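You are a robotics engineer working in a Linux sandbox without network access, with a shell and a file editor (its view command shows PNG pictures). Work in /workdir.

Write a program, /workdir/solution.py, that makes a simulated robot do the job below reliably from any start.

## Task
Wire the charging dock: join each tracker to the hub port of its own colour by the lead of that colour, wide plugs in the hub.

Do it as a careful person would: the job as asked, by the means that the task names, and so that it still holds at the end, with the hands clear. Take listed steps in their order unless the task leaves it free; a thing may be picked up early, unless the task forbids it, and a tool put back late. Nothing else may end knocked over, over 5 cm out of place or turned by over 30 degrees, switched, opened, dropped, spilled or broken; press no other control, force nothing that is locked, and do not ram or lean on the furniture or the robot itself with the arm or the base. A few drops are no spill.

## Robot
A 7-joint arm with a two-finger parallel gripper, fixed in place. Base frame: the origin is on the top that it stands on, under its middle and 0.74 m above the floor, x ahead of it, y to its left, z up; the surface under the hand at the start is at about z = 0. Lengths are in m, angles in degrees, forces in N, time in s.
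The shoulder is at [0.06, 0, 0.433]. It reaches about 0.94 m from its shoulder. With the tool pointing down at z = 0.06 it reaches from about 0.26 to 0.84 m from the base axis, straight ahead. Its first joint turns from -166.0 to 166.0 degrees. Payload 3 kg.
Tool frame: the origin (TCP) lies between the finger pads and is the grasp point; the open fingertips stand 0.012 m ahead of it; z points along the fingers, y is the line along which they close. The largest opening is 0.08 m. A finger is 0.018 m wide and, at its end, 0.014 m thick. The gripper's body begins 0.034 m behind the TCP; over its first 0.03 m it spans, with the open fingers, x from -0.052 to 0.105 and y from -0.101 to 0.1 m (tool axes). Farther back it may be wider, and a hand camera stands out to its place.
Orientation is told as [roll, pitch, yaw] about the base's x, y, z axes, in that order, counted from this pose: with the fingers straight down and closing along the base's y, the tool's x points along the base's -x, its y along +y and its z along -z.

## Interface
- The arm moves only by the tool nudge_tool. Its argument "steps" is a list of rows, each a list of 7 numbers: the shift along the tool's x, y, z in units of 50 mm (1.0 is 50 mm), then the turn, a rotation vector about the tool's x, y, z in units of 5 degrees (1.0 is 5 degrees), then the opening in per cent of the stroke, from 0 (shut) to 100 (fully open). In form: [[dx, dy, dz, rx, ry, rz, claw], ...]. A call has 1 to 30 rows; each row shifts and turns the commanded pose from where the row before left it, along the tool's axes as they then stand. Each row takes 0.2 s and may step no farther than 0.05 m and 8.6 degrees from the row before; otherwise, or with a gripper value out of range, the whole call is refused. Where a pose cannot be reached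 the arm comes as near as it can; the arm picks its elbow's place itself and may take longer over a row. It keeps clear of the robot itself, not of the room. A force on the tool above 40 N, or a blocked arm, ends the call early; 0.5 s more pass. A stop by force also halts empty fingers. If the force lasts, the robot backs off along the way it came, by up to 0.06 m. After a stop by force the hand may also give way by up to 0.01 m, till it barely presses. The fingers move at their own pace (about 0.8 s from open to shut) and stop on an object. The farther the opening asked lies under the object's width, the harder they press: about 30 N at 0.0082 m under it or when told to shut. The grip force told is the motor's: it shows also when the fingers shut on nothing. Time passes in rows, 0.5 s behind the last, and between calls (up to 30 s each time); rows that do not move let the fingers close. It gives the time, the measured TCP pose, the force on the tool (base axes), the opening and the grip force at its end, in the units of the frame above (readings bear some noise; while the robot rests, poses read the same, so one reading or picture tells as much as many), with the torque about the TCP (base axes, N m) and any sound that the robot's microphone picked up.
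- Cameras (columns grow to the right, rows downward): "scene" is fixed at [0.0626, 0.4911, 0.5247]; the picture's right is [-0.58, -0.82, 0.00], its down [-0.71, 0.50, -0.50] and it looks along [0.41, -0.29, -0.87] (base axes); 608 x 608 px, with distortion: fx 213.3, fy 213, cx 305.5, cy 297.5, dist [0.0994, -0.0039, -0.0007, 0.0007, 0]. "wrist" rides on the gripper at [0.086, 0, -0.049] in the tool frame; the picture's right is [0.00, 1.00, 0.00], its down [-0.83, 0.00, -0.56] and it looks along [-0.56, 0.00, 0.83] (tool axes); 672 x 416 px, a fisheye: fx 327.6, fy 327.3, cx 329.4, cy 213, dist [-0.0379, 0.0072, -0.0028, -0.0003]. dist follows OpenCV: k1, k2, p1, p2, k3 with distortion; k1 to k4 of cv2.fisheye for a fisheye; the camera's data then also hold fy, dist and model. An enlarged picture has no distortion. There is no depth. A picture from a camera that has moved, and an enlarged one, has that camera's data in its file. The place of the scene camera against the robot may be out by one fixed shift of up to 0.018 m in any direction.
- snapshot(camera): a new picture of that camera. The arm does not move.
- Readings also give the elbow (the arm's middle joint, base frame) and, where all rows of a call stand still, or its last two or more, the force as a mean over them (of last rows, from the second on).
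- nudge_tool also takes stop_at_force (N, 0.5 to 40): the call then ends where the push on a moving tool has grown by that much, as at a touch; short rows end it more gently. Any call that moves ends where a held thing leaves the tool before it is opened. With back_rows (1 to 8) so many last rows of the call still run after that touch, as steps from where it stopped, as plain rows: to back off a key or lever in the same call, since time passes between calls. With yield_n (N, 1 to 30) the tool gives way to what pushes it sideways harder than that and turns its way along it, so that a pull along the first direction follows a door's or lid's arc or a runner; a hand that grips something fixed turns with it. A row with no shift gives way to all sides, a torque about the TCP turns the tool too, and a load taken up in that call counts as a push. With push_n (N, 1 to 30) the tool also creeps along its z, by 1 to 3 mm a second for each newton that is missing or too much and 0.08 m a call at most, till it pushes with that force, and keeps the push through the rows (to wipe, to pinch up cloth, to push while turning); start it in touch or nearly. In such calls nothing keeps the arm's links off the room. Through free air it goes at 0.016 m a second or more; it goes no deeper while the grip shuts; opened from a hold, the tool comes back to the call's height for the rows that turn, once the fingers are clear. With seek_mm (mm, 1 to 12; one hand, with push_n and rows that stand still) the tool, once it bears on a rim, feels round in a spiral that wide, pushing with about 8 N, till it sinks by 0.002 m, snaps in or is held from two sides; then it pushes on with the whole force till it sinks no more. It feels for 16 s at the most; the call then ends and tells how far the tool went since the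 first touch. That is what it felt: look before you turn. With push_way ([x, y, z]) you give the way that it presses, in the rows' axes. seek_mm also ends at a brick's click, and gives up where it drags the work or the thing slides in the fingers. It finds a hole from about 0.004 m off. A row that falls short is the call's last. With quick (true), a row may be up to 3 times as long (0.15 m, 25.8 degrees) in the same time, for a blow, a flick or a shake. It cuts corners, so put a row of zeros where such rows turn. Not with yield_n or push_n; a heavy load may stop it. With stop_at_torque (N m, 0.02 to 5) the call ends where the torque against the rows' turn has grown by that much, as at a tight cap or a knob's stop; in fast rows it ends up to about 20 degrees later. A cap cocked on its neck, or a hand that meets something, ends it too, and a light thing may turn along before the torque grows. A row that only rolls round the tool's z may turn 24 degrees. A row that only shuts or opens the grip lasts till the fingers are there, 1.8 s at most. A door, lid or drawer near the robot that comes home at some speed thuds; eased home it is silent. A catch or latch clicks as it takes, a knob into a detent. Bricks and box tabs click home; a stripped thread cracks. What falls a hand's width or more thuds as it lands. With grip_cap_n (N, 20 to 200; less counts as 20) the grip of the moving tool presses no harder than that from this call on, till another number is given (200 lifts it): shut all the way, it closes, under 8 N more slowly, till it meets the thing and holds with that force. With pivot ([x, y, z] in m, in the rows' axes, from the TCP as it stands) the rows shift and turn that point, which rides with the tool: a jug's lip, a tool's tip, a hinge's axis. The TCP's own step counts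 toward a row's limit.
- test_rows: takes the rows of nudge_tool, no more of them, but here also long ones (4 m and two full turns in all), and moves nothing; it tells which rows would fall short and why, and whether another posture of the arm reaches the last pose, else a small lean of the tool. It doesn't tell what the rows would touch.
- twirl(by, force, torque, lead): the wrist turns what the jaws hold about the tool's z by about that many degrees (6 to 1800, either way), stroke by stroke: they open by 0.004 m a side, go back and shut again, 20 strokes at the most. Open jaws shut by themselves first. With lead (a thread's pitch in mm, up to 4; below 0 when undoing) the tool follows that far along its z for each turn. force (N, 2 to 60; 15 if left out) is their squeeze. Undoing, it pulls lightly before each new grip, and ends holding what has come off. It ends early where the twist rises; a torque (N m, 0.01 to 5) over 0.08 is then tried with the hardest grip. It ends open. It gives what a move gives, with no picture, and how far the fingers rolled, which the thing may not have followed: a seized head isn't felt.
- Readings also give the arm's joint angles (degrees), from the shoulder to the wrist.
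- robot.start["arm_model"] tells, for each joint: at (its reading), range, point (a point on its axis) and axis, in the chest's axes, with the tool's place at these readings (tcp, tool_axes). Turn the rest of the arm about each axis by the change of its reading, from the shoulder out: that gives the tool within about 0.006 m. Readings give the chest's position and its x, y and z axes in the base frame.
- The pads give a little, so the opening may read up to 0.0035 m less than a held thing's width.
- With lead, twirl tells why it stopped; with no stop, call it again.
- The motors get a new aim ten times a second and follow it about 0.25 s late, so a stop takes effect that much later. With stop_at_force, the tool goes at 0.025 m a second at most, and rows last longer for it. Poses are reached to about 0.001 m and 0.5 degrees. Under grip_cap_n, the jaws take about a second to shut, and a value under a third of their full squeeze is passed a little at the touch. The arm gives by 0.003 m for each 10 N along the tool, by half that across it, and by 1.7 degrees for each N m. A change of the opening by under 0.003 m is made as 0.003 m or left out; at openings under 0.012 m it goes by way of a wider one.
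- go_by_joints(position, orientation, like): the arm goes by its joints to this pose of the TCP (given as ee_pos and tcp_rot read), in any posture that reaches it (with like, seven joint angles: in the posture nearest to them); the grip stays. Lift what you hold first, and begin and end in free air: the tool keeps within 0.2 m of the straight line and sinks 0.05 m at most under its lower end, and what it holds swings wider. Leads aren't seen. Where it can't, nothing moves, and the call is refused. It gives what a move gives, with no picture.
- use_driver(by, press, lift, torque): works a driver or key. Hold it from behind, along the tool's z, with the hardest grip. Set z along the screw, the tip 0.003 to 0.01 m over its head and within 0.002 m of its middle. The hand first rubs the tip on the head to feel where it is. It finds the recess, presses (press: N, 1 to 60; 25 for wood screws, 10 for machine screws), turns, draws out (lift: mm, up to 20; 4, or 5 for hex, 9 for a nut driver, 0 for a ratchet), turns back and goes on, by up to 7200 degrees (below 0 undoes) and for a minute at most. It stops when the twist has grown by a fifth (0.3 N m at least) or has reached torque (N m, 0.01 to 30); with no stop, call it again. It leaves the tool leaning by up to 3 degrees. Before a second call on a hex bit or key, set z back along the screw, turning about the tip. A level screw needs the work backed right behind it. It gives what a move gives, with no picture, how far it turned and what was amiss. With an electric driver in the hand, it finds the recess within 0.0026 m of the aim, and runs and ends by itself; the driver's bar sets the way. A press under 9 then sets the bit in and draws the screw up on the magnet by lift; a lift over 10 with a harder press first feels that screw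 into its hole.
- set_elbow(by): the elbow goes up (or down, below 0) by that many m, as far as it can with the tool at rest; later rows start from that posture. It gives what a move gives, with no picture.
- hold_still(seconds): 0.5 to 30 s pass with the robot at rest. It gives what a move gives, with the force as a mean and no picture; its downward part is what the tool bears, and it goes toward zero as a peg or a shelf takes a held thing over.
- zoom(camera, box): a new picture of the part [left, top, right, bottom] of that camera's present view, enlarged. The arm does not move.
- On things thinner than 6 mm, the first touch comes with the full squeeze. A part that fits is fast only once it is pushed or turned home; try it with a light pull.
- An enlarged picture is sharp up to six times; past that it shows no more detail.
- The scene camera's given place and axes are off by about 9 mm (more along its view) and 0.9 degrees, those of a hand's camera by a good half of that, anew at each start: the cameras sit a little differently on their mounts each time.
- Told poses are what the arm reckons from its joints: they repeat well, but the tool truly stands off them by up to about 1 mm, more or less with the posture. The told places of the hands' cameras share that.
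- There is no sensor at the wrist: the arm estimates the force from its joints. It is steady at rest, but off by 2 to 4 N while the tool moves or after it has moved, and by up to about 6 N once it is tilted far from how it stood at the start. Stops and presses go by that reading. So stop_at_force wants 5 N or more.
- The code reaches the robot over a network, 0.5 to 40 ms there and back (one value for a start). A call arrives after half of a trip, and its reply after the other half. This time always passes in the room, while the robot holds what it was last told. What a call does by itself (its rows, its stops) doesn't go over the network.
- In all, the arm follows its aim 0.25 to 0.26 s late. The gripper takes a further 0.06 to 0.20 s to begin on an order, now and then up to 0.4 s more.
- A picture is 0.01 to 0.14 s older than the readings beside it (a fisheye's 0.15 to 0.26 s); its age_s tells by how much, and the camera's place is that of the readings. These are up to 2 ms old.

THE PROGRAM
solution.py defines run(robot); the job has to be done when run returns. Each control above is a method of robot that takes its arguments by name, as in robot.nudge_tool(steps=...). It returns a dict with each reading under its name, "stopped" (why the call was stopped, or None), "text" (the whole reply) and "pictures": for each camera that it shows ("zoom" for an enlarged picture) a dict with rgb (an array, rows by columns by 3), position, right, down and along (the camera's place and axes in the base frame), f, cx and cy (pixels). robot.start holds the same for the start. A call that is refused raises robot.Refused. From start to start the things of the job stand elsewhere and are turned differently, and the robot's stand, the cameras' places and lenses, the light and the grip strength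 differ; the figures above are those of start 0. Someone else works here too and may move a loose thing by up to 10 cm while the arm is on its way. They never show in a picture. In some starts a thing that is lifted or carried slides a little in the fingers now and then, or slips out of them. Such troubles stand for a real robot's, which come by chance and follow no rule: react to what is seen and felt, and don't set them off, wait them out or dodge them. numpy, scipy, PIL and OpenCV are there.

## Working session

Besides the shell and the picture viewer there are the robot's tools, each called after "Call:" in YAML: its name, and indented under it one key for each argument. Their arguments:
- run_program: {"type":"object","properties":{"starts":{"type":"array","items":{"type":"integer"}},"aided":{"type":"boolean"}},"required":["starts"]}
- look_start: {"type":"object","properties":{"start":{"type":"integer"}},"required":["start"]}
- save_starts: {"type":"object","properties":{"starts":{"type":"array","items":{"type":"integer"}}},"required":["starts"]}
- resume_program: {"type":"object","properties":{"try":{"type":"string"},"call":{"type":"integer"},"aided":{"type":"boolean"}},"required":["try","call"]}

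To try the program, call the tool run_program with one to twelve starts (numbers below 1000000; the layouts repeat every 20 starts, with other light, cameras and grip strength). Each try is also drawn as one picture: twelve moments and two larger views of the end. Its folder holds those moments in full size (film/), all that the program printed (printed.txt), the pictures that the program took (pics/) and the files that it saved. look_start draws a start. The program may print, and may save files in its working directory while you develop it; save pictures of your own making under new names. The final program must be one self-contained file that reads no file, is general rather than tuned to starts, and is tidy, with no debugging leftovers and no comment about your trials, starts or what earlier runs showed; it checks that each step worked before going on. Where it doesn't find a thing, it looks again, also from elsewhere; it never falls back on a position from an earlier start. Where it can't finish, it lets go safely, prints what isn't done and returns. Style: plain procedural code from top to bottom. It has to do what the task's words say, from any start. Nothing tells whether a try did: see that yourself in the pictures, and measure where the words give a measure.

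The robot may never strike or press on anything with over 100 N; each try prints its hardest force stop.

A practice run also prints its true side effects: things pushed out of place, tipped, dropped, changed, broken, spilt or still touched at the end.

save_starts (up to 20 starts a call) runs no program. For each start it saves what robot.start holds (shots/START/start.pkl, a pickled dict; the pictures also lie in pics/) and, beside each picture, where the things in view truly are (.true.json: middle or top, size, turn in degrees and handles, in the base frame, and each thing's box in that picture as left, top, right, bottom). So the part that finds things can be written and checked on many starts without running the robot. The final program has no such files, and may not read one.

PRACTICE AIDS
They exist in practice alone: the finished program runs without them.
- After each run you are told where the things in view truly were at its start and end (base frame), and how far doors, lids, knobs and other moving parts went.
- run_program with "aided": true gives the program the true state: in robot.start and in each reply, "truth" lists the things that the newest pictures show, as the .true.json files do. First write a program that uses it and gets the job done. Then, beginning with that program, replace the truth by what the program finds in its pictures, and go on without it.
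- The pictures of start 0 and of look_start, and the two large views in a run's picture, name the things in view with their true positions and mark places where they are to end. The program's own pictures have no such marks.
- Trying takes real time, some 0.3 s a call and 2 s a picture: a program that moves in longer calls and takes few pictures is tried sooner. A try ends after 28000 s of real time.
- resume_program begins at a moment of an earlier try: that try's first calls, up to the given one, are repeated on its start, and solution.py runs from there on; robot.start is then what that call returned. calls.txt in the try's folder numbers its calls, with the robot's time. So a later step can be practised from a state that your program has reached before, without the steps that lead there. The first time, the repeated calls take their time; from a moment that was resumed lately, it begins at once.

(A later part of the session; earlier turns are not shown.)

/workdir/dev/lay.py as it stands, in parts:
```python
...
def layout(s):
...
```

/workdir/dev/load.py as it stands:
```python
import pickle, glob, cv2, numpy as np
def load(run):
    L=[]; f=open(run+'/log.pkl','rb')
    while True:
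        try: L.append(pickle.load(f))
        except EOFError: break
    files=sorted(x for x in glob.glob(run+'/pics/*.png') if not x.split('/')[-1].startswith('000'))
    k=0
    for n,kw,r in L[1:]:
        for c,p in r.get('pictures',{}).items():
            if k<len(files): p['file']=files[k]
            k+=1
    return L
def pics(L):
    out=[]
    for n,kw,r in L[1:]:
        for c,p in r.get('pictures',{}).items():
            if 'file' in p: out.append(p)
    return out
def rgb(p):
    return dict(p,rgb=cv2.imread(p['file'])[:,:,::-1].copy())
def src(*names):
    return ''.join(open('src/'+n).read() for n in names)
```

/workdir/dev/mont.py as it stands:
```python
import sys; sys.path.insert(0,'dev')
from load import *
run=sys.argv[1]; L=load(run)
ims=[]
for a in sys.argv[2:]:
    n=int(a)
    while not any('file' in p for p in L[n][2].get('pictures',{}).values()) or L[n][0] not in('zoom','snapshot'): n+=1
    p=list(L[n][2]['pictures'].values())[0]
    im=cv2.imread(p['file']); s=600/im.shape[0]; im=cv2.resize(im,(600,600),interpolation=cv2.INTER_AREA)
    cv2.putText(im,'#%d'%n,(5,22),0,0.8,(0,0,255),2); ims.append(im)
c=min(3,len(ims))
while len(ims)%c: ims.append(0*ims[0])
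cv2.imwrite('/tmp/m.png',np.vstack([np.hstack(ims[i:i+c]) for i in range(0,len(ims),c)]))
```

View /tmp/m1.png

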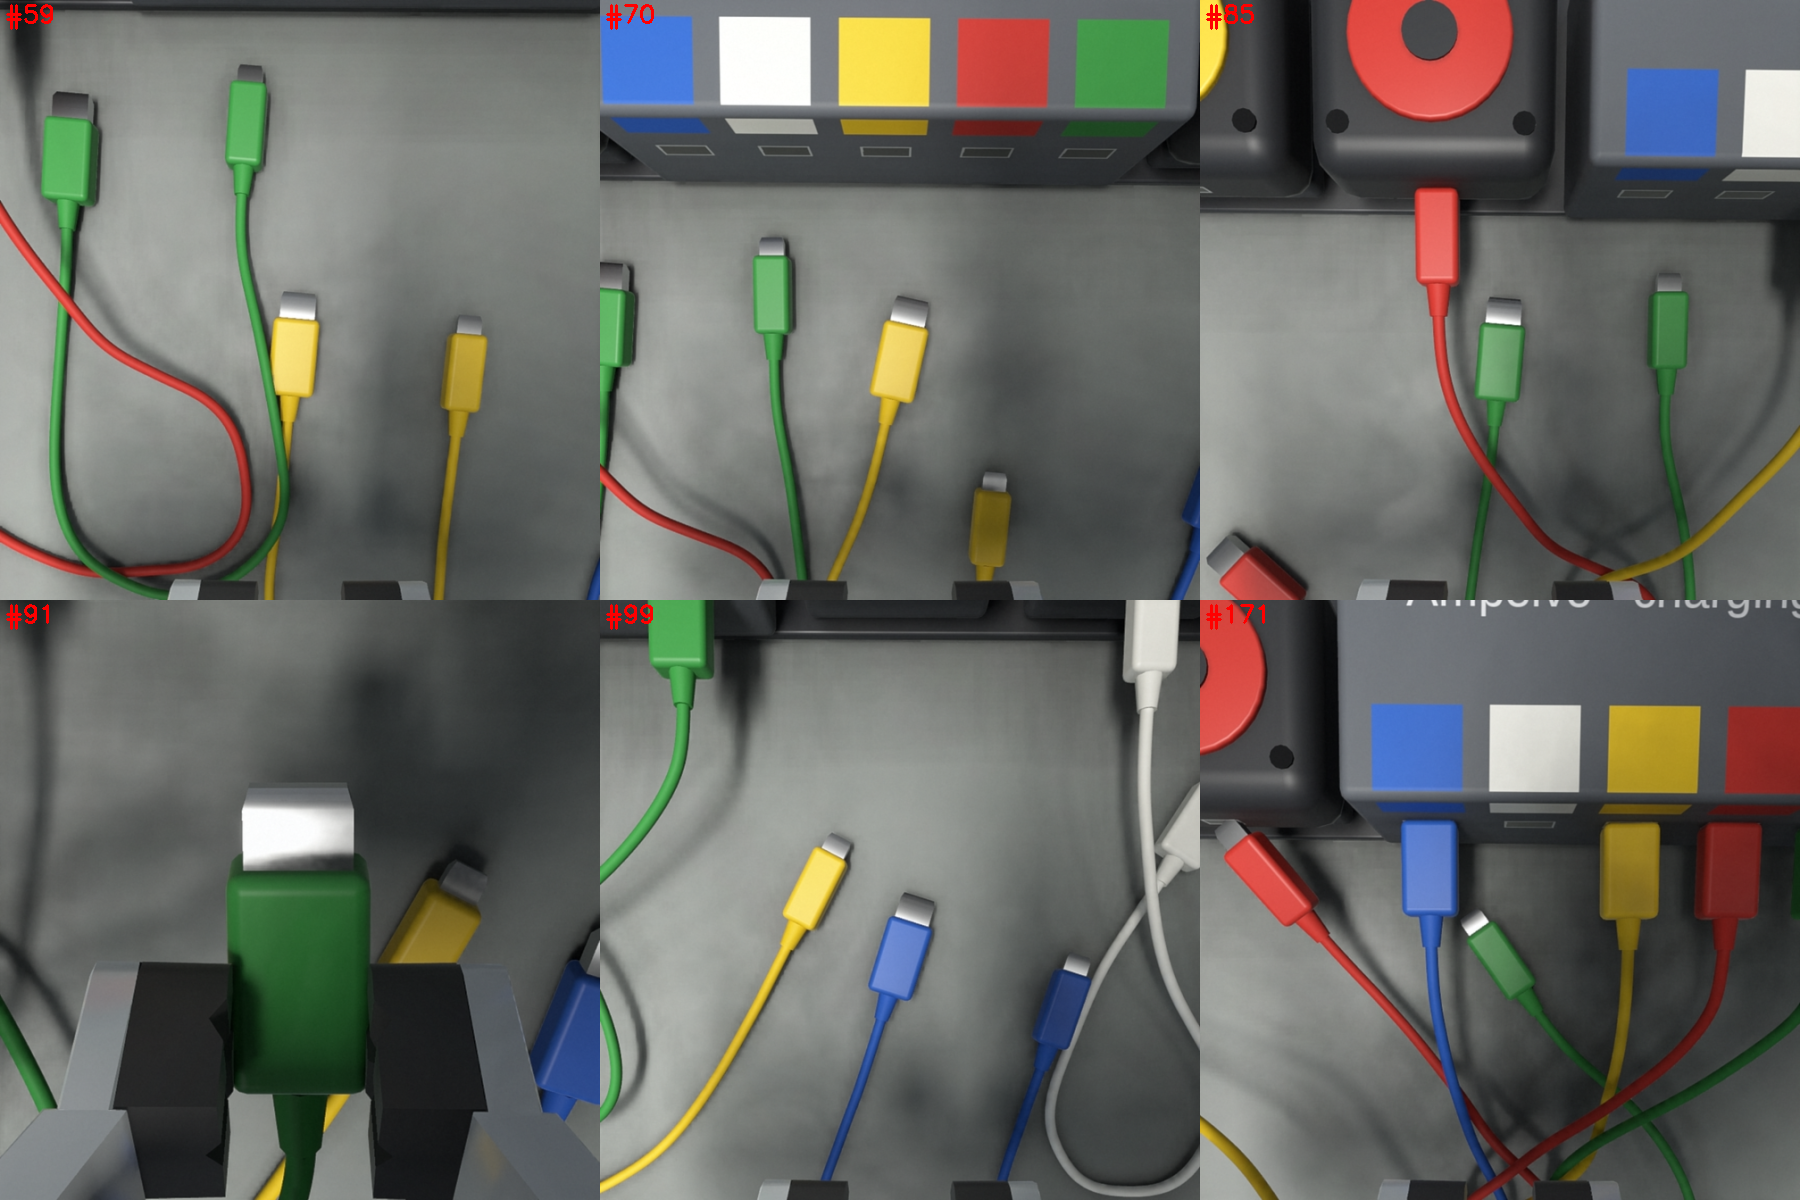

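View /tmp/m.png

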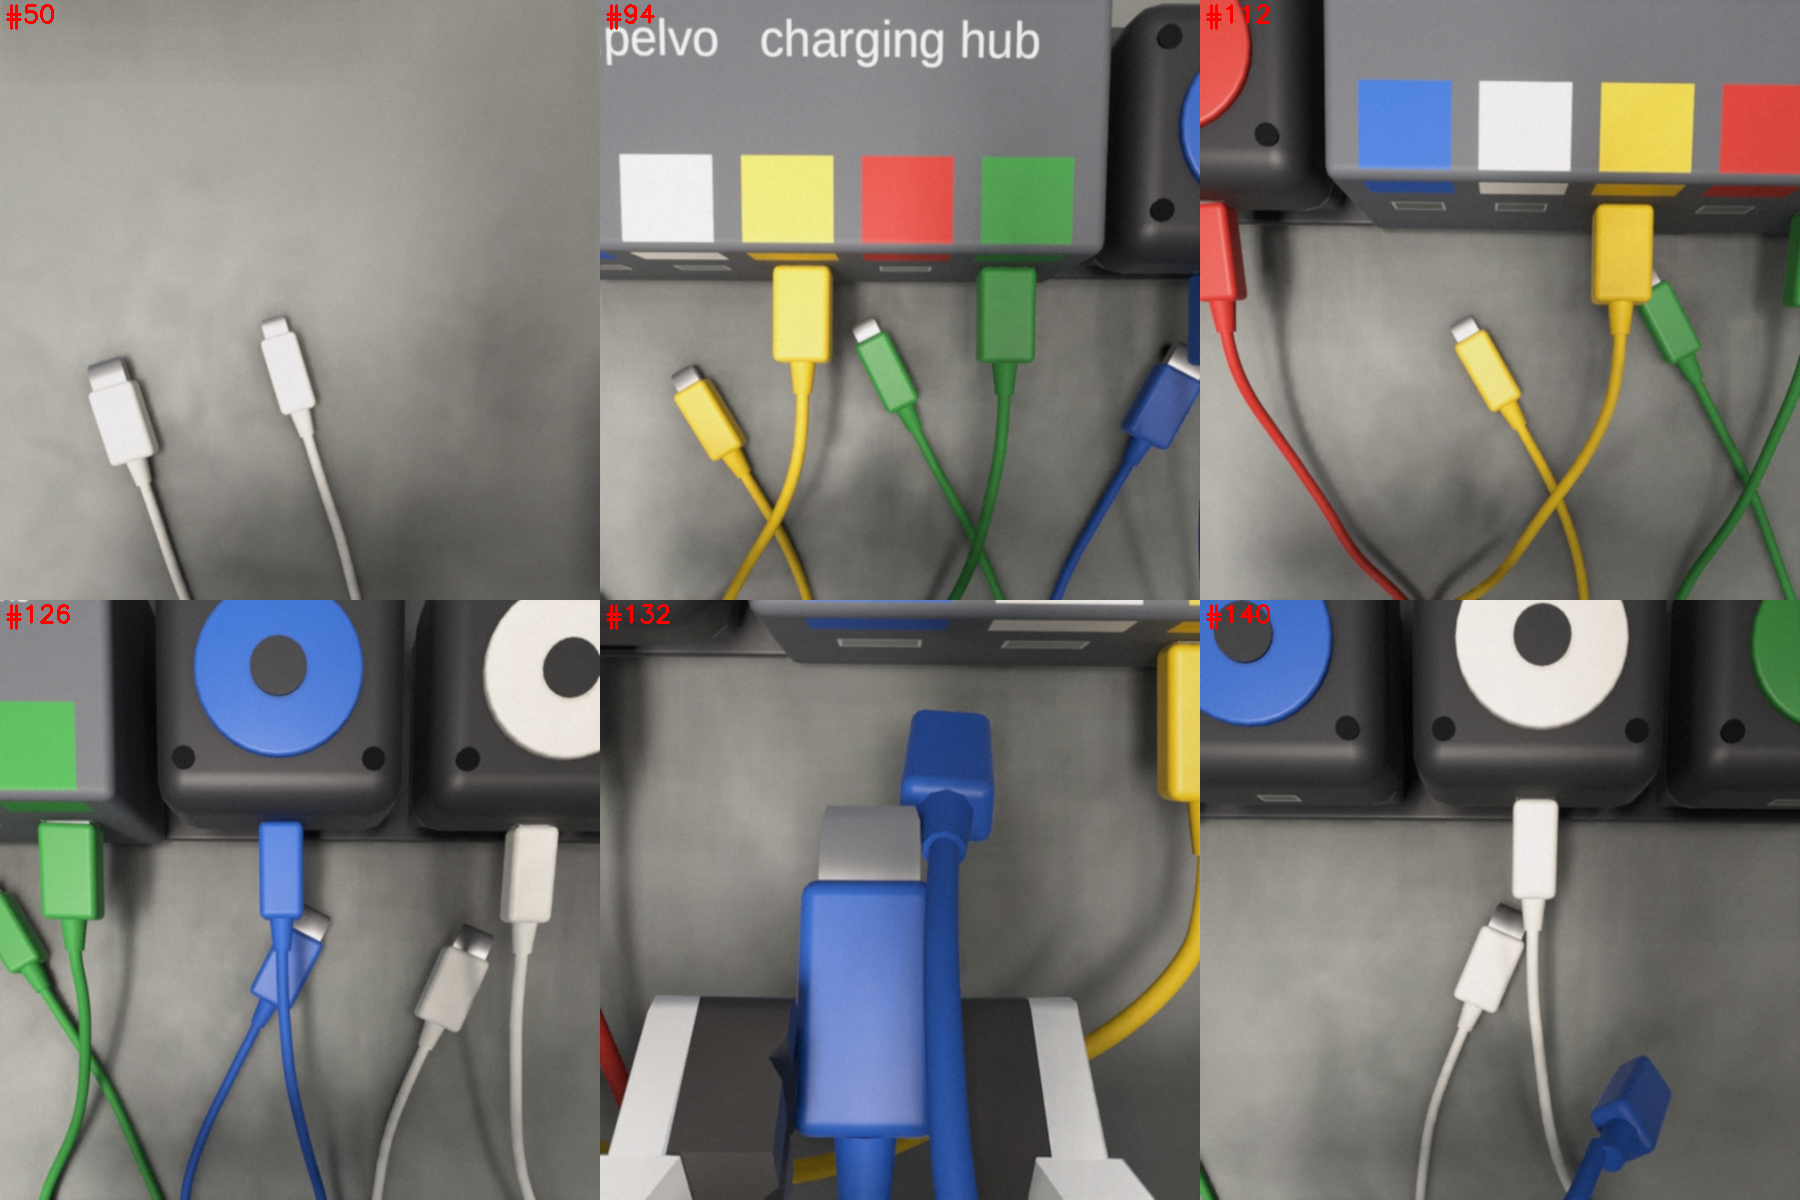

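```bash
cd /workdir; cat dev/lay.py; python3 dev/lay.py; python3 -c "import mujoco; print(mujoco.__version__)"; pip list 2>/dev/null | head -60
```

```text
import json,glob,pickle,sys; sys.path.insert(0,'dev')
from load import *
exec(src('a_base.py','b_arm.py','c_dock.py'))
def layout(s):
    d={}
    for f in glob.glob(f'shots/{s}/pics/*.true.json'):
        j=json.load(open(f))
        L=j if isinstance(j,list) else [v for v in j.values() if isinstance(v,list)][0]
        for t in L: d[t['name']]=t
    st=pickle.load(open(f'shots/{s}/start.pkl','rb'))
    hub=find_hub(make_view(st['pictures']['wrist'])) or find_hub(make_view(st['pictures']['scene']))
    if not hub: return d,0,0,{'order':['?']}
    m=hub['middle']; hx=min((0.275,0.325,0.375),key=lambda x:abs(x-m[0])); fy=min((0.221,0.271),key=lambda y:abs(y-m[1]-0.012))
    return d,hx,fy,hub
if __name__=='__main__':
  for s in range(20):
    d,hx,fy,hub=layout(s); o=f'{s:2d} {hx} {fy} '+''.join(c[0] for c in hub['order'])
    for c in ('white','blue','green','yellow','red'):
        o+=' |'+c[0]
        for k in ('narrow','wide'):
            t=d.get(f'{k} {c} plug')
            o+=' (%4d %3d %3d)'%((t['centre'][0]-hx)*1000,(t['centre'][1]-fy)*1000,(t['yaw']+360)%360-180) if t else ' (            )'
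    print(o,[ (k,round((t['centre'][0]-hx)*1000),round((t['centre'][1]-fy)*1000)) for k,t in d.items() if 'plug' not in k and 'lead' not in k])
 0 0.275 0.271 grywb |w (-295  52   5) (-235  56   5) |b (-180 111  -8) (-133 107  -7) |g ( -70  65  14) ( -11  74  17) |y (  88  50 -27) ( 141  22 -27) |r ( 188 117 -22) ( 243  92 -22) []
 1 0.375 0.271 grywb |w (-277  57  -3) (-218  52  -3) |b (-168 131 -25) (-120  63 -21) |g ( -72  84  15) ( -14  99  16) |y (  51  81   6) ( 110  86   6) |r ( 173  61  -7) ( 232  51  -7) []
 2 0 0 ? |w ( -14 374   2) (  46 375   2) |b (  83 356   1) ( 143 356   1) |g ( 202 364 -35) ( 250 329 -35) |y ( 382 319  -9) ( 441 309  -9) |r ( 351 439   0) ( 411 438   0) []
 3 0.325 0.221 grywb |w (-305  80  16) (-247  97  16) |b (-192 104 -18) (-136  84 -18) |g ( -81  45   2) ( -21  45   2) |y (  32  20   4) (  92  22   4) |r ( 148  96 -29) ( 201  64 -29) [('cooler', -433, 172)]
 4 0 0 ? |w (  76 317 -19) ( 132 296 -19) |b ( 214 317   4) ( 274 320   4) |g ( 292 385 -20) ( 347 373 -25) |y ( 408 315   8) ( 467 322  12) |r ( 522 352 -17) ( 579 333 -17) []
 5 0 0 ? |w (  76 338  28) ( 129 365  28) |b ( 179 323   7) ( 239 329   7) |g ( 297 344   0) ( 357 343   0) |y ( 412 412 -38) ( 458 375 -31) |r ( 528 326   1) ( 588 329   4) []
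 6 0 0 ? |w (   6 272  31) (  58 302  31) |b ( 155 287 -10) ( 214 276 -10) |g ( 264 267 -13) ( 313 246 -10) |y ( 370 249  25) ( 419 288  29) |r ( 516 247  35) ( 566 281  35) []
 7 0.375 0.271 grywb |w (-230  42 -15) (-172  25 -15) |b (-160  91  17) (-101 108  17) |g ( -52  78  -1) (   7  76  -1) |y (  48  57  -1) ( 108  54   2) |r ( 151  29  33) ( 195  72  28) [('cooler', -433, 172)]
 8 0.275 0.221 grywb |w (-285  43  21) (-228  62  21) |b (-177 125 -17) (-120 107 -17) |g (  36  39   3) (  96  41   3) |y ( -37 122  -5) (  21 116  -5) |r (  84 143  10) ( 143 151  10) [('cooler', -433, 172)]
 9 0 0 ? |w ( -17 258  33) (  34 290  33) |b ( 158 277 -20) ( 212 248 -26) |g ( 226 314   8) ( 280 328   6) |y ( 330 322 -11) ( 389 309 -11) |r ( 433 316  -5) ( 493 309  -5) []
10 0.375 0.271 grywb |w (-303  85  13) (-244  97  13) |b ( -90  98  -9) ( -31  88  -9) |g (   8  36 -11) (  67  23 -11) |y (  32 118 -11) (  92 104 -11) |r ( 147 108 -32) ( 196  75 -32) []
11 0.375 0.271 grywb |w (-309  40  13) (-250  52  13) |b (-172  45  26) (-117  71  26) |g (  33  47   2) (  93  48   2) |y ( -30 143  16) (  28 159  16) |r ( 182  92   4) ( 242  95   4) [('cooler', -434, 172)]
12 0.375 0.271 grywb |w (-271 138  17) (-213 154  17) |b (-182  44  -2) (-122  41  -2) |g ( -19  29  -4) (  39  24  -4) |y (  66  97 -18) ( 121  79 -14) |r ( 180  56  17) ( 232  89  18) []
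13 0.375 0.271 grywb |w (-264 133 -26) (-211 104 -26) |b (-158  85   5) ( -99  91   9) |g (  13  41  16) (  71  56  16) |y ( -27 169 -24) (  25 137 -24) |r (  77 132  16) ( 134 149  16) [('cooler', -433, 172)]
14 0 0 ? |w (  79 364  36) ( 128 398  36) |b ( 212 340 -11) ( 270 327 -11) |g ( 306 353   0) ( 366 352   0) |y ( 469 313  -5) ( 529 306  -5) |r ( 510 399  -2) ( 570 395  -2) []
15 0.325 0.271 grywb |w (-279 132 -26) (-225 104 -26) |b (-152  47   5) ( -92  52   5) |g ( -40  50 -11) (  18  37 -13) |y (  81  20  14) ( 140  35  16) |r ( 184  62  13) ( 242  73  13) [('cooler', -433, 172)]
16 0 0 ? |w (  54 342  21) ( 110 363  21) |b ( 227 305 -12) ( 285 292 -12) |g ( 321 296  -1) ( 381 294  -1) |y ( 451 310 -10) ( 510 298 -10) |r ( 544 376   1) ( 604 376   1) []
17 0 0 ? |w (  80 337 -19) ( 136 316 -19) |b ( 208 332   0) ( 268 330   0) |g ( 316 305  10) ( 375 314  10) |y ( 436 391 -10) ( 489 362  -8) |r ( 542 371  27) ( 595 400  29) []
18 0.375 0.271 grywb |w (-284 121 -14) (-227 104  -6) |b (-168 115   4) (-122 108   1) |g ( -63  86  23) (  -8 108  25) |y (  73  65 -28) ( 125  36 -28) |r (  69 159   3) ( 129 160   3) []
19 0.375 0.271 grywb |w (-273  96  30) (-221 126  30) |b (-169  80  14) (-109  94  14) |g (  25  62  21) (  79  90  18) |y ( -30 145   8) (  31 153  10) |r ( 148 112  34) ( 197 144  34) []
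3.10.0
```

```bash
cd /workdir; grep -n 'zoom' runs/013_start28/trace.txt | head -16 | cut -c1-80;  grep -n 'zoom' runs/013_start32/trace.txt | head -12| cut -c1-80; python3 dev/mont.py runs/013_start28 25 27 29; cp /tmp/m.png /tmp/m1.png;  python3 dev/mont.py runs/013_start32 16 18 20; python3 -c "
import cv2,numpy as np
cv2.imwrite('/tmp/m.png',cv2.resize(np.vstack([cv2.imread('/tmp/m1.png'),cv2.imread('/tmp/m.png')]),None,fx=.8,fy=.8,interpolation=cv2.INTER_AREA))"
for g in osmesa egl; do MUJOCO_GL=$g python3 -c "
import mujoco
m=mujoco.MjModel.from_xml_string('<mujoco><worldbody><geom size=\"1\"/></worldbody></mujoco>');d=mujoco.MjData(m)
r=mujoco.Renderer(m);r.update_scene(d);print(r.render().shape)" 2>&1 | tail -1; done
```

```text
3:  #3 zoom {'camera': 'wrist', 'box': [122, 0, 538, 416]}
6:  #6 zoom {'camera': 'wrist', 'box': [122, 0, 538, 416]}
9:  #9 zoom {'camera': 'wrist', 'box': [122, 0, 538, 416]}
11:  #11 zoom {'camera': 'wrist', 'box': [160, 0, 500, 340]}
13:  #13 zoom {'camera': 'wrist', 'box': [160, 0, 500, 340]}
15:  #15 zoom {'camera': 'wrist', 'box': [160, 0, 500, 340]}
17:  #17 zoom {'camera': 'wrist', 'box': [130, 0, 530, 400]}
19:  #19 zoom {'camera': 'wrist', 'box': [130, 0, 530, 400]}
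22:  #21 zoom {'camera': 'wrist', 'box': [150, 0, 510, 360]}
24:  #23 zoom {'camera': 'wrist', 'box': [150, 0, 510, 360]}
30:  #25 zoom {'camera': 'wrist', 'box': [165, 5, 495, 335]}
32:  #27 zoom {'camera': 'wrist', 'box': [165, 5, 495, 335]}
34:  #29 zoom {'camera': 'wrist', 'box': [165, 5, 495, 335]}
37:  #31 zoom {'camera': 'wrist', 'box': [180, 20, 480, 320]}
45:  #37 zoom {'camera': 'wrist', 'box': [230, 190, 430, 390]}
54:  #43 zoom {'camera': 'wrist', 'box': [140, 0, 520, 380]}
2:  #2 zoom {'camera': 'wrist', 'box': [160, 0, 500, 340]}
4:  #4 zoom {'camera': 'wrist', 'box': [160, 0, 500, 340]}
6:  #6 zoom {'camera': 'wrist', 'box': [160, 0, 500, 340]}
8:  #8 zoom {'camera': 'wrist', 'box': [130, 0, 530, 400]}
10:  #10 zoom {'camera': 'wrist', 'box': [130, 0, 530, 400]}
13:  #12 zoom {'camera': 'wrist', 'box': [150, 0, 510, 360]}
15:  #14 zoom {'camera': 'wrist', 'box': [150, 0, 510, 360]}
21:  #16 zoom {'camera': 'wrist', 'box': [165, 5, 495, 335]}
23:  #18 zoom {'camera': 'wrist', 'box': [165, 5, 495, 335]}
25:  #20 zoom {'camera': 'wrist', 'box': [165, 5, 495, 335]}
28:  #22 zoom {'camera': 'wrist', 'box': [180, 20, 480, 320]}
36:  #28 zoom {'camera': 'wrist', 'box': [230, 190, 430, 390]}
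AttributeError: 'NoneType' object has no attribute 'glGetError'
AttributeError: 'NoneType' object has no attribute 'eglQueryString'
```

View /tmp/m.png

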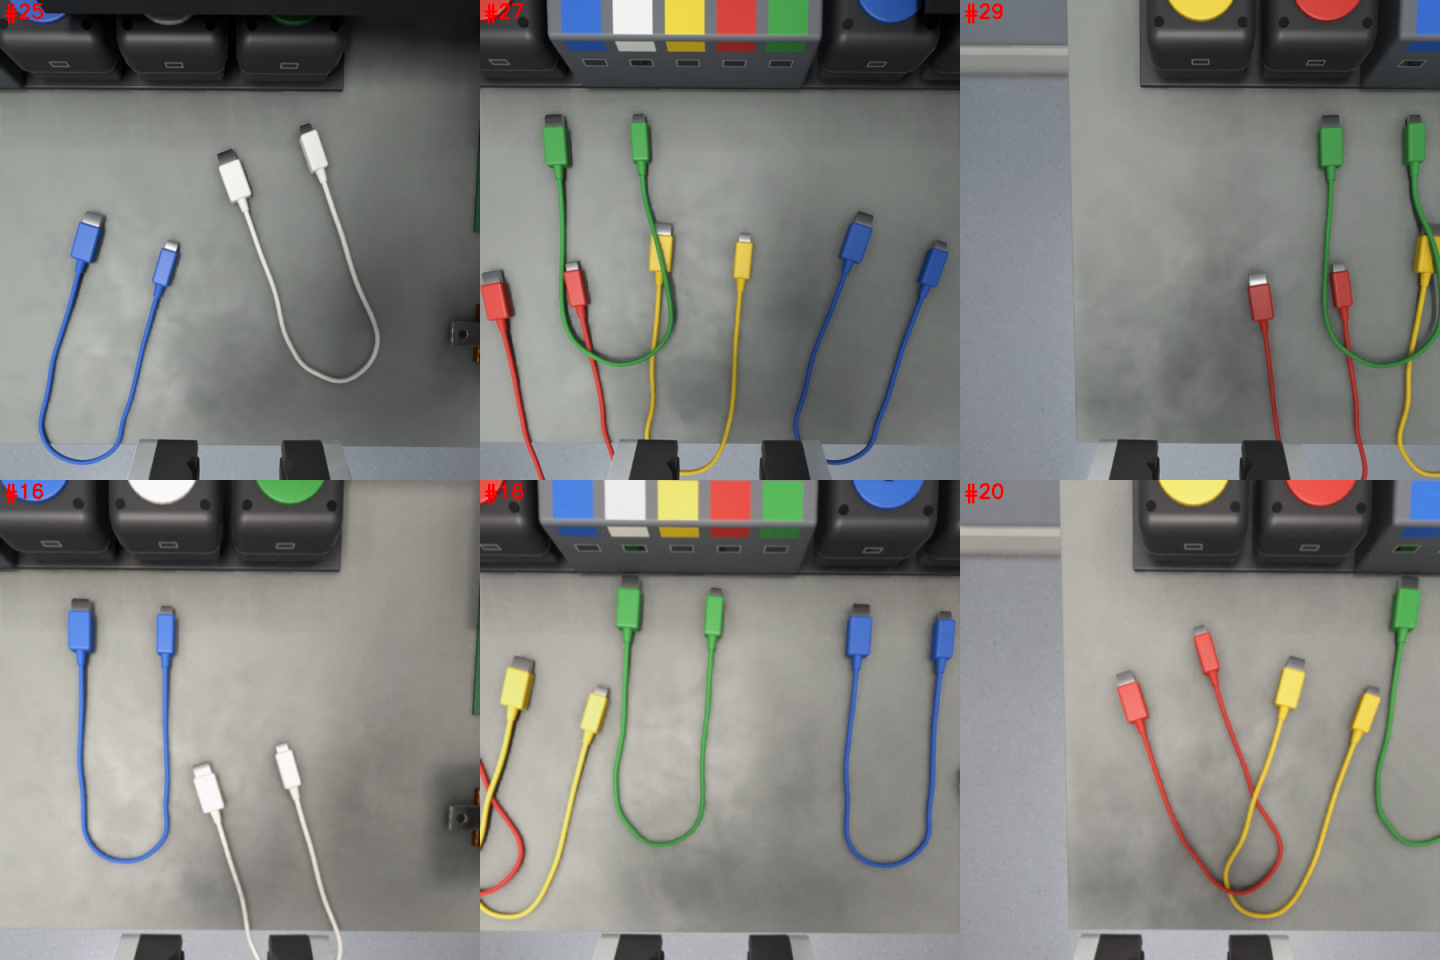

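```bash
cd /workdir; cat dev/stub.py; cat src/d_plugs.py
```

```text
import sys,glob,time; sys.path.insert(0,'dev')
from lay import layout
import numpy as np
exec(''.join(open(f).read() for f in sorted(glob.glob('src/[a-z]_*.py'))))
PORTS={('green','wide'):-0.058,('red','wide'):-0.029,('yellow','wide'):0,('white','wide'):0.029,('blue','wide'):0.058,('green','narrow'):-0.262,('white','narrow'):-0.19,('blue','narrow'):-0.118,('red','narrow'):0.118,('yellow','narrow'):0.19}
RGB={'red':(220,50,45),'yellow':(230,200,30),'green':(40,160,50),'blue':(40,100,220),'white':(235,235,235)}
CAX=np.array([[0.0,1.0,0.0],[-0.8274,0.0,-0.5616],[-0.5616,0.0,0.8274]]).T
class R:
    Refused=Exception
    def __init__(s,n,spin_=0):
        d,hx,fy,_=layout(n); s.o=np.array([hx,fy,0]); s.p=np.array([0.3,0.38,0.2]); s.A=tool_axes(WAY,30); s.w=0.08; s.t=0; s.held=None
        s.P={}
        rg=np.random.default_rng(n)
        for c,k in PORTS:
            t=d[f'{k} {c} plug']; s.P[c,k]=np.r_[t['centre'][:2],0.0045,np.radians(t['yaw']+90)+spin_*rg.normal(),0]
        s.start=s.rep()
    def rep(s,**k):
        return dict(dict(t=round(s.t,1),ee_pos=s.p.tolist(),tcp_rot=Rotation.from_matrix(s.A@TOOL_DOWN).as_euler('xyz',degrees=True).tolist(),force=[0,0,0],gripper_width=s.w,stopped=None,text=''),**k)
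    def test_rows(s,steps): return {'text':'every row is in reach'}
    def upd(s):
        if s.held:
            k,r,d=s.held; v=s.A@d; s.P[k]=np.r_[s.p+s.A@r,np.arctan2(v[1],v[0]),np.arcsin(v[2])]
    def nudge_tool(s,steps,**o):
        assert 1<=len(steps)<=30
        s.t+=0.5
        if 'seek_mm' in o:
            k=s.held[0]; e=s.P[k][:3]-s.o-[PORTS[k],SEATED_Y,PORT_Z]; print('   stub seek err',(e*1000).round(1),np.degrees(s.P[k][3:]).round(1)); s.p=s.p-e; s.upd(); s.t+=3
            return s.rep(heard='snap',stopped='it sank')
        for r in steps:
            r=np.array(r); assert np.linalg.norm(r[:3])<=1.0001 and np.linalg.norm(r[3:6])*5<=8.6 and 0<=r[6]<=100.001,r
            s.p=s.p+s.A@r[:3]*0.05; s.A=s.A@spin(np.radians(r[3:6]*5)); s.t+=0.2; s.upd(); w=r[6]*0.0008
            if w>0.001: s.w=w; s.held=None
            elif not s.held:
                s.w=0.0; s.t+=0.8
                for k,p in s.P.items():
                    q=(p[:3]-s.p)@s.A; F=plug_frames(p); a=(s.p-p[:3])@F[0]
                    if abs((s.p-p[:3])@F[1])<0.008 and -0.035<a<0.025 and s.p[2]<0.025:
                        h=unit(s.A[:,0]*[1,1,0]); h=h*np.sign(h@F[0]); m=above(s.p-h*a,0.0045)
                        s.held=(k,s.A.T@(m-s.p),s.A.T@h); s.w=BODY[k[1]][0]-0.0006 if a>-0.022 else 0.0046; s.upd()
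        return s.rep()
    def snapshot(s,camera): return {'pictures':{'wrist':s.zoom(camera,[128,0,544,416])['pictures']['zoom']}}
    def zoom(s,camera,box):
        A=s.A@CAX; dx,dy=((box[0]+box[2])/2-330)/327,((box[1]+box[3])/2-213)/327; A=A@spin(np.array([-dy,dx,0]))
        pic=dict(position=s.p+s.A@CAMERA_AT,right=A[:,0],down=A[:,1],along=A[:,2],f=336/np.tan((box[2]-box[0])/2/327),cx=335.5,cy=335.5,rgb=np.full((672,672,3),150,np.uint8))
        v=make_view(pic)
        for (c,k),p in s.P.items():
            W=BODY[k][0]/2
            for q,col in ((box_corners((0.013,TIP[k]),(-W+.002,W-.002),(-.001,.001)),(90,90,90)),(box_corners((-0.15,-0.02),(-.0016,.0016),(0,)),RGB[c]),(np.array([[-.013,.0034,0],[-.013,-.0034,0],[-.022,.0024,0],[-.022,-.0024,0]]),RGB[c]),(box_corners((-0.013,0.013),(-W,W),(-.0037,.0037)),RGB[c])):
                Q=q@plug_frames(p)+p[:3]
                if (((Q-v['centre'])@v['axes'][:,2])>0.01).all(): cv2.fillConvexPoly(pic['rgb'],cv2.convexHull(np.clip(project(v,Q)*16,-9e4,9e4).astype(np.int32)),col,cv2.LINE_AA,4)
        return {'pictures':{'zoom':pic}}
r=R(int(sys.argv[1]),float(sys.argv[2]) if len(sys.argv)>2 else 0)
def find_ports(arm): work_from(arm,r.o,np.eye(3)); return dict(PORTS)
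np.set_printoptions(suppress=True,linewidth=170)
t0=time.time(); run(r); print('sim',r.t,'cpu',time.time()-t0)


# ---------------------------------------------------------------- seeing plugs

def plug_frames(poses):
    """For poses (x, y, z, yaw, pitch) of a plug's body: its axes toward the tip, to the side and up, as rows."""
    cy, sy, cp, sp = np.cos(poses[..., 3]), np.sin(poses[..., 3]), np.cos(poses[..., 4]), np.sin(poses[..., 4])
    return np.stack([np.stack(row, -1) for row in ((cp * cy, cp * sy, sp), (-sy, cy, 0 * cy), (-sp * cy, -sp * sy, cp))], -2)


@functools.lru_cache(maxsize=None)
def plug_outline(width, thickness, pinch=0.0):
    """Points on the outline of a plug's body and collar, for each side that it is seen from, and their normals.

    Pinch is how much of the body's rear half the pads hide on either side."""
    half, top = width / 2, thickness / 2 - 0.0008
    points = np.zeros((3, 3, 32, 3))
    for ahead, aside in itertools.product((-1, 0, 1), repeat=2):
        marks = []
        for side in (-1, 1):
            level = -top if side == aside else top
            marks += [(a, side * (half - pinch * (a < 0.002)), level) for a in np.linspace(-0.011, 0.011, 7)]
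            marks += [(a, side * (0.0034 + (a - SHOULDER) / 9), 0) for a in (-0.016, -0.018, -0.020)]
            marks += [(SHOULDER, side * (half - b), -top if ahead < 0 else top) for b in (0.0014, 0.0018, 0.0022)]
            marks += [(-SHOULDER, side * b * half, 0.0005 if ahead > 0 else top) for b in (0.15, 0.4, 0.6)]
        points[ahead + 1, aside + 1] = marks
    normals = [normal for side in (-1, 1) for normal in [(0, side, 0)] * 10 + [(-1, 0, 0)] * 3 + [(1, 0, 0)] * 3]
    return points, np.array(normals, float)


def plug_scores(view, evidence, outline, poses, gap, either_way=False):
    """How well the picture shows a plug at each pose, up to 1, by probes that gap inside and outside its outline."""
    frames = plug_frames(poses)
    toward = np.einsum("nij,nj->ni", frames, unit(view["centre"] - poses[:, :3]))
    facing = (toward[:, :2] > 0.1).astype(int) - (toward[:, :2] < -0.1) + 1
    points, normals = outline[0][facing[:, 0], facing[:, 1]], outline[1]
    probes = np.concatenate([points - normals * gap, points + normals * gap], 1)
    inner, outer = np.split(sample(evidence, project(view, probes @ frames + poses[:, None, :3])), 2, 1)
    contrast = np.abs(inner - outer) if either_way else inner - outer
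    return np.tanh(1.5 * np.maximum(contrast, -0.2)).mean(1) / np.tanh(1.5)


def softened(view, evidence, point, blur):
    """The part of the evidence round a point, blurred by that length, with the view that belongs to it."""
    scale = view["focal"] / ((point - view["centre"]) @ view["axes"][:, 2])
    shrink = max(1.0, blur * scale / 2)
    half = int(0.04 * scale / shrink)
    corner = project(view, point) - half * shrink
    part = cv2.warpAffine(evidence, np.c_[np.eye(2) * shrink, corner], (2 * half, 2 * half),
                          flags=cv2.INTER_LINEAR | cv2.WARP_INVERSE_MAP, borderMode=cv2.BORDER_REPLICATE)
    part_view = dict(view, focal=view["focal"] / shrink, cx=(view["cx"] - corner[0]) / shrink, cy=(view["cy"] - corner[1]) / shrink)
    return part_view, cv2.GaussianBlur(part, (0, 0), max(0.3, blur * scale / shrink))


def fit_plug(view, evidence, outline, pose, spread, gaps, stiffness=0.0, either_way=False):
    """The best pose near the given one, by random search in a shrinking cloud: (score, pose)."""
    random = np.random.default_rng(0)
    first, free = pose, np.asarray(spread, float)
    spread = np.diag(free ** 2)
    for gap in gaps:
        soft = softened(view, evidence, pose[:3], 0.5 * gap)
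        for _ in range(2):
            poses = random.multivariate_normal(pose, spread, 50 * np.count_nonzero(free), method="eigh")
            scores = plug_scores(*soft, outline, poses, gap, either_way)
            best = poses[np.argsort(stiffness * (((poses - first) / (free + 1e-9)) ** 2).sum(1) - scores)[:len(poses) // 10]]
            pose, spread = best.mean(0), 0.3 * spread + np.cov(best.T)
    return float(plug_scores(view, evidence, outline, pose[None], 0.0008, either_way)[0]), pose


def lead_evidence(view, distance):
    """For each colour a picture that is 0 on the bench and about 1 on a lead of that colour at that distance."""
    scale = view["focal"] / distance
    image = cv2.GaussianBlur(balanced(view["rgb"]), (0, 0), 0.7)
    hue, strength, value = cv2.split(cv2.cvtColor(image, cv2.COLOR_RGB2HSV))
    strength = np.maximum(strength * np.clip(value / 40, 0, 1) - 0.08, 0)
    near = np.ones((int(0.0015 * scale) | 1,) * 2, np.uint8)
    coloured = strength / np.maximum(cv2.dilate(strength, near), 0.25)
    evidence = {name: coloured * (np.abs((hue - own + 180) % 360 - 180) < 25) for name, own in HUES.items()}
    light = np.log(image.min(2) + 8)
    size = max(8, int(len(light) / scale / 0.002))
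    small, taken = (cv2.resize(a, (size, size), interpolation=cv2.INTER_AREA) for a in (light, coloured))
    bench = np.maximum(cv2.morphologyEx(small + 9 * (taken > 0.1).astype(np.float32), cv2.MORPH_OPEN, np.ones((13, 13), np.uint8)),
                       cv2.medianBlur((small * 40).astype(np.uint8), 21) / np.float32(40))
    above = np.maximum(light - cv2.resize(bench, light.shape[::-1]) - 0.03, 0) * (strength < 0.1)
    evidence["white"] = above / np.maximum(cv2.dilate(above, near), 0.13)
    evidence["light"] = light / 0.2
    return evidence


def hide(view, image, corners):
    """Blank the part of a picture that a convex body with these corners covers."""
    pixels = np.clip(project(view, np.asarray(corners)), -8000, 8000).astype(np.int32)
    cv2.fillConvexPoly(image, cv2.convexHull(pixels), 0)


def box_corners(xs, ys, zs):
    return np.array(list(itertools.product(xs, ys, zs)), float)


def bench_evidence(view):
    """The evidence of a picture from above; its layer clear is 0 where the dock or the hand hides the bench."""
    evidence = lead_evidence(view, view["centre"][2])
    clear = np.ones_like(evidence["light"])
    hide(view, clear, box_corners((-0.30, 0.30), (-0.2, 0.0005), (0, HUB_TOP)))
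    hide(view, clear, box_corners((-0.05, 0.011), (-0.11, 0.11), (-0.03, 0.013)) @ view["tool_axes"].T + view["tool"])
    return dict(evidence, clear=clear)


def find_plugs(view, evidence, colour, seats):
    """The loose plugs that the evidence of one colour shows; seats are the places of this colour's seated plugs."""
    loose = evidence[colour] * evidence["clear"]
    for x in seats:
        hide(view, loose, box_corners((x - 0.009, x + 0.009), (0, 0.032), (0.030, 0.038)))
    scale = view["focal"] / view["centre"][2]
    solid = (cv2.GaussianBlur(loose, (0, 0), 0.0006 * scale) > 0.5).astype(np.uint8)
    depth = cv2.distanceTransform(solid, cv2.DIST_L2, 3) / scale
    turns, shifts = (g.ravel() for g in np.meshgrid(np.radians(np.arange(0, 360, 10)), np.arange(-3, 4) * 0.003))
    thinner = 0.0004 + 1.2 / scale if colour == "white" else -0.0004
    found = []
    for _ in range(10 if colour == "white" else 4):
        row, column = np.unravel_index(depth.argmax(), depth.shape)
        if depth[row, column] < 0.0034:
            break
        cv2.circle(depth, (int(column), int(row)), int(0.016 * scale), 0, -1)
        point = on_level(view, [column, row], 0.007)
        poses = np.c_[point[:2] + shifts[:, None] * np.c_[np.cos(turns), np.sin(turns)], 0 * turns + LYING_Z, turns, 0 * turns]
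        soft = softened(view, loose, point, 0.001)
        fits = {}
        for shape, (width, thickness) in BODY.items():
            outline = plug_outline(round(width - thinner, 4), thickness)
            scores = plug_scores(*soft, outline, poses, 0.002)
            fits[shape] = (0.0, None)
            if scores.max() > 0.4:
                fits[shape] = fit_plug(view, loose, outline, poses[scores.argmax()], [0.0015, 0.0015, 0, 0.08, 0], (0.0012, 0.0006))
        shape = max(fits, key=lambda name: fits[name][0])
        if fits[shape][0] > 0.4:
            found.append({"colour": colour, "score": fits[shape][0], "pose": fits[shape][1], "on edge": shape == "on edge",
                          "wideness": fits["wide"][0] - fits["narrow"][0]})
    return found
```

```bash
cd /workdir; python3 - <<'E'
import sys; sys.path.insert(0,'dev')
from lay import *
d,hx,fy,_=layout(12)
for k in ('blue lead','wide blue plug','narrow blue plug'): print(d[k])
L=load('runs/013_start32')
for n in (16,18,20,48,79,93):
    print(n,[ (t['name'],t['centre'],t.get('size')) for t in L[n][2].get('truth',[]) if 'lead' in t['name']])
E
cat src/c_dock.py | grep -n "^def "
```

```text
{'name': 'blue lead', 'centre': [0.225, 0.413, 0.002], 'corners': [[0.253, 0.334, 0.005], [0.246, 0.471, 0.002], [0.201, 0.468, 0.002], [0.193, 0.335, 0.005]], 'top_z': 0.005, 'box': [325, 306, 365, 364]}
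{'name': 'wide blue plug', 'centre': [0.253, 0.313, 0.005], 'size': [0.016, 0.009, 0.045], 'yaw': 178.0, 'tilt': 90, 'foot_top_z': [0.0, 0.009], 'box': [341, 292, 350, 306]}
{'name': 'narrow blue plug', 'centre': [0.193, 0.316, 0.005], 'size': [0.012, 0.009, 0.042], 'yaw': 178.0, 'tilt': 90, 'foot_top_z': [0.0, 0.009], 'box': [363, 300, 371, 316]}
16 [('red lead', [0.545, 0.437, 0.003], None), ('yellow lead', [0.497, 0.455, 0.003], None), ('green lead', [0.393, 0.397, 0.002], None), ('blue lead', [0.225, 0.413, 0.002], None), ('white lead', [0.104, 0.513, 0.002], None)]
18 [('red lead', [0.545, 0.437, 0.003], None), ('yellow lead', [0.497, 0.455, 0.003], None), ('green lead', [0.393, 0.397, 0.002], None), ('blue lead', [0.225, 0.413, 0.002], None), ('white lead', [0.104, 0.513, 0.002], None)]
20 [('red lead', [0.545, 0.437, 0.003], None), ('yellow lead', [0.497, 0.455, 0.003], None), ('green lead', [0.393, 0.397, 0.002], None), ('blue lead', [0.225, 0.413, 0.002], None), ('white lead', [0.104, 0.513, 0.002], None)]
48 [('red lead', [0.525, 0.407, 0.01], None), ('yellow lead', [0.485, 0.45, 0.004], None), ('green lead', [0.393, 0.397, 0.002], None), ('blue lead', [0.264, 0.393, 0.012], None), ('white lead', [0.104, 0.513, 0.002], None)]
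79 [('red lead', [0.525, 0.407, 0.01], None), ('yellow lead', [0.485, 0.45, 0.004], None), ('green lead', [0.323, 0.387, 0.012], None), ('blue lead', [0.264, 0.393, 0.012], None), ('white lead', [0.192, 0.397, 0.008], None)]
93 [('red lead', [0.49, 0.396, 0.009], None), ('yellow lead', [0.4, 0.391, 0.012], None), ('green lead', [0.323, 0.387, 0.012], None), ('blue lead', [0.264, 0.393, 0.012], None), ('white lead', [0.192, 0.397, 0.008], None)]
5:def colour_patches(view):
20:def find_hub(view):
53:def dock_points(pose, local):
58:def rim_corners(x, kind):
63:def hub_outlines():
75:def outline_marks(view, pose, outlines, reach):
101:def fit_mount(views, marks, mount, pose):
111:def rim_offset(view, pose, x, kind):
127:def disc_colours(view, pose, x):
135:def search_hub(arm, afresh):
150:def measure_dock(arm, hub):
```

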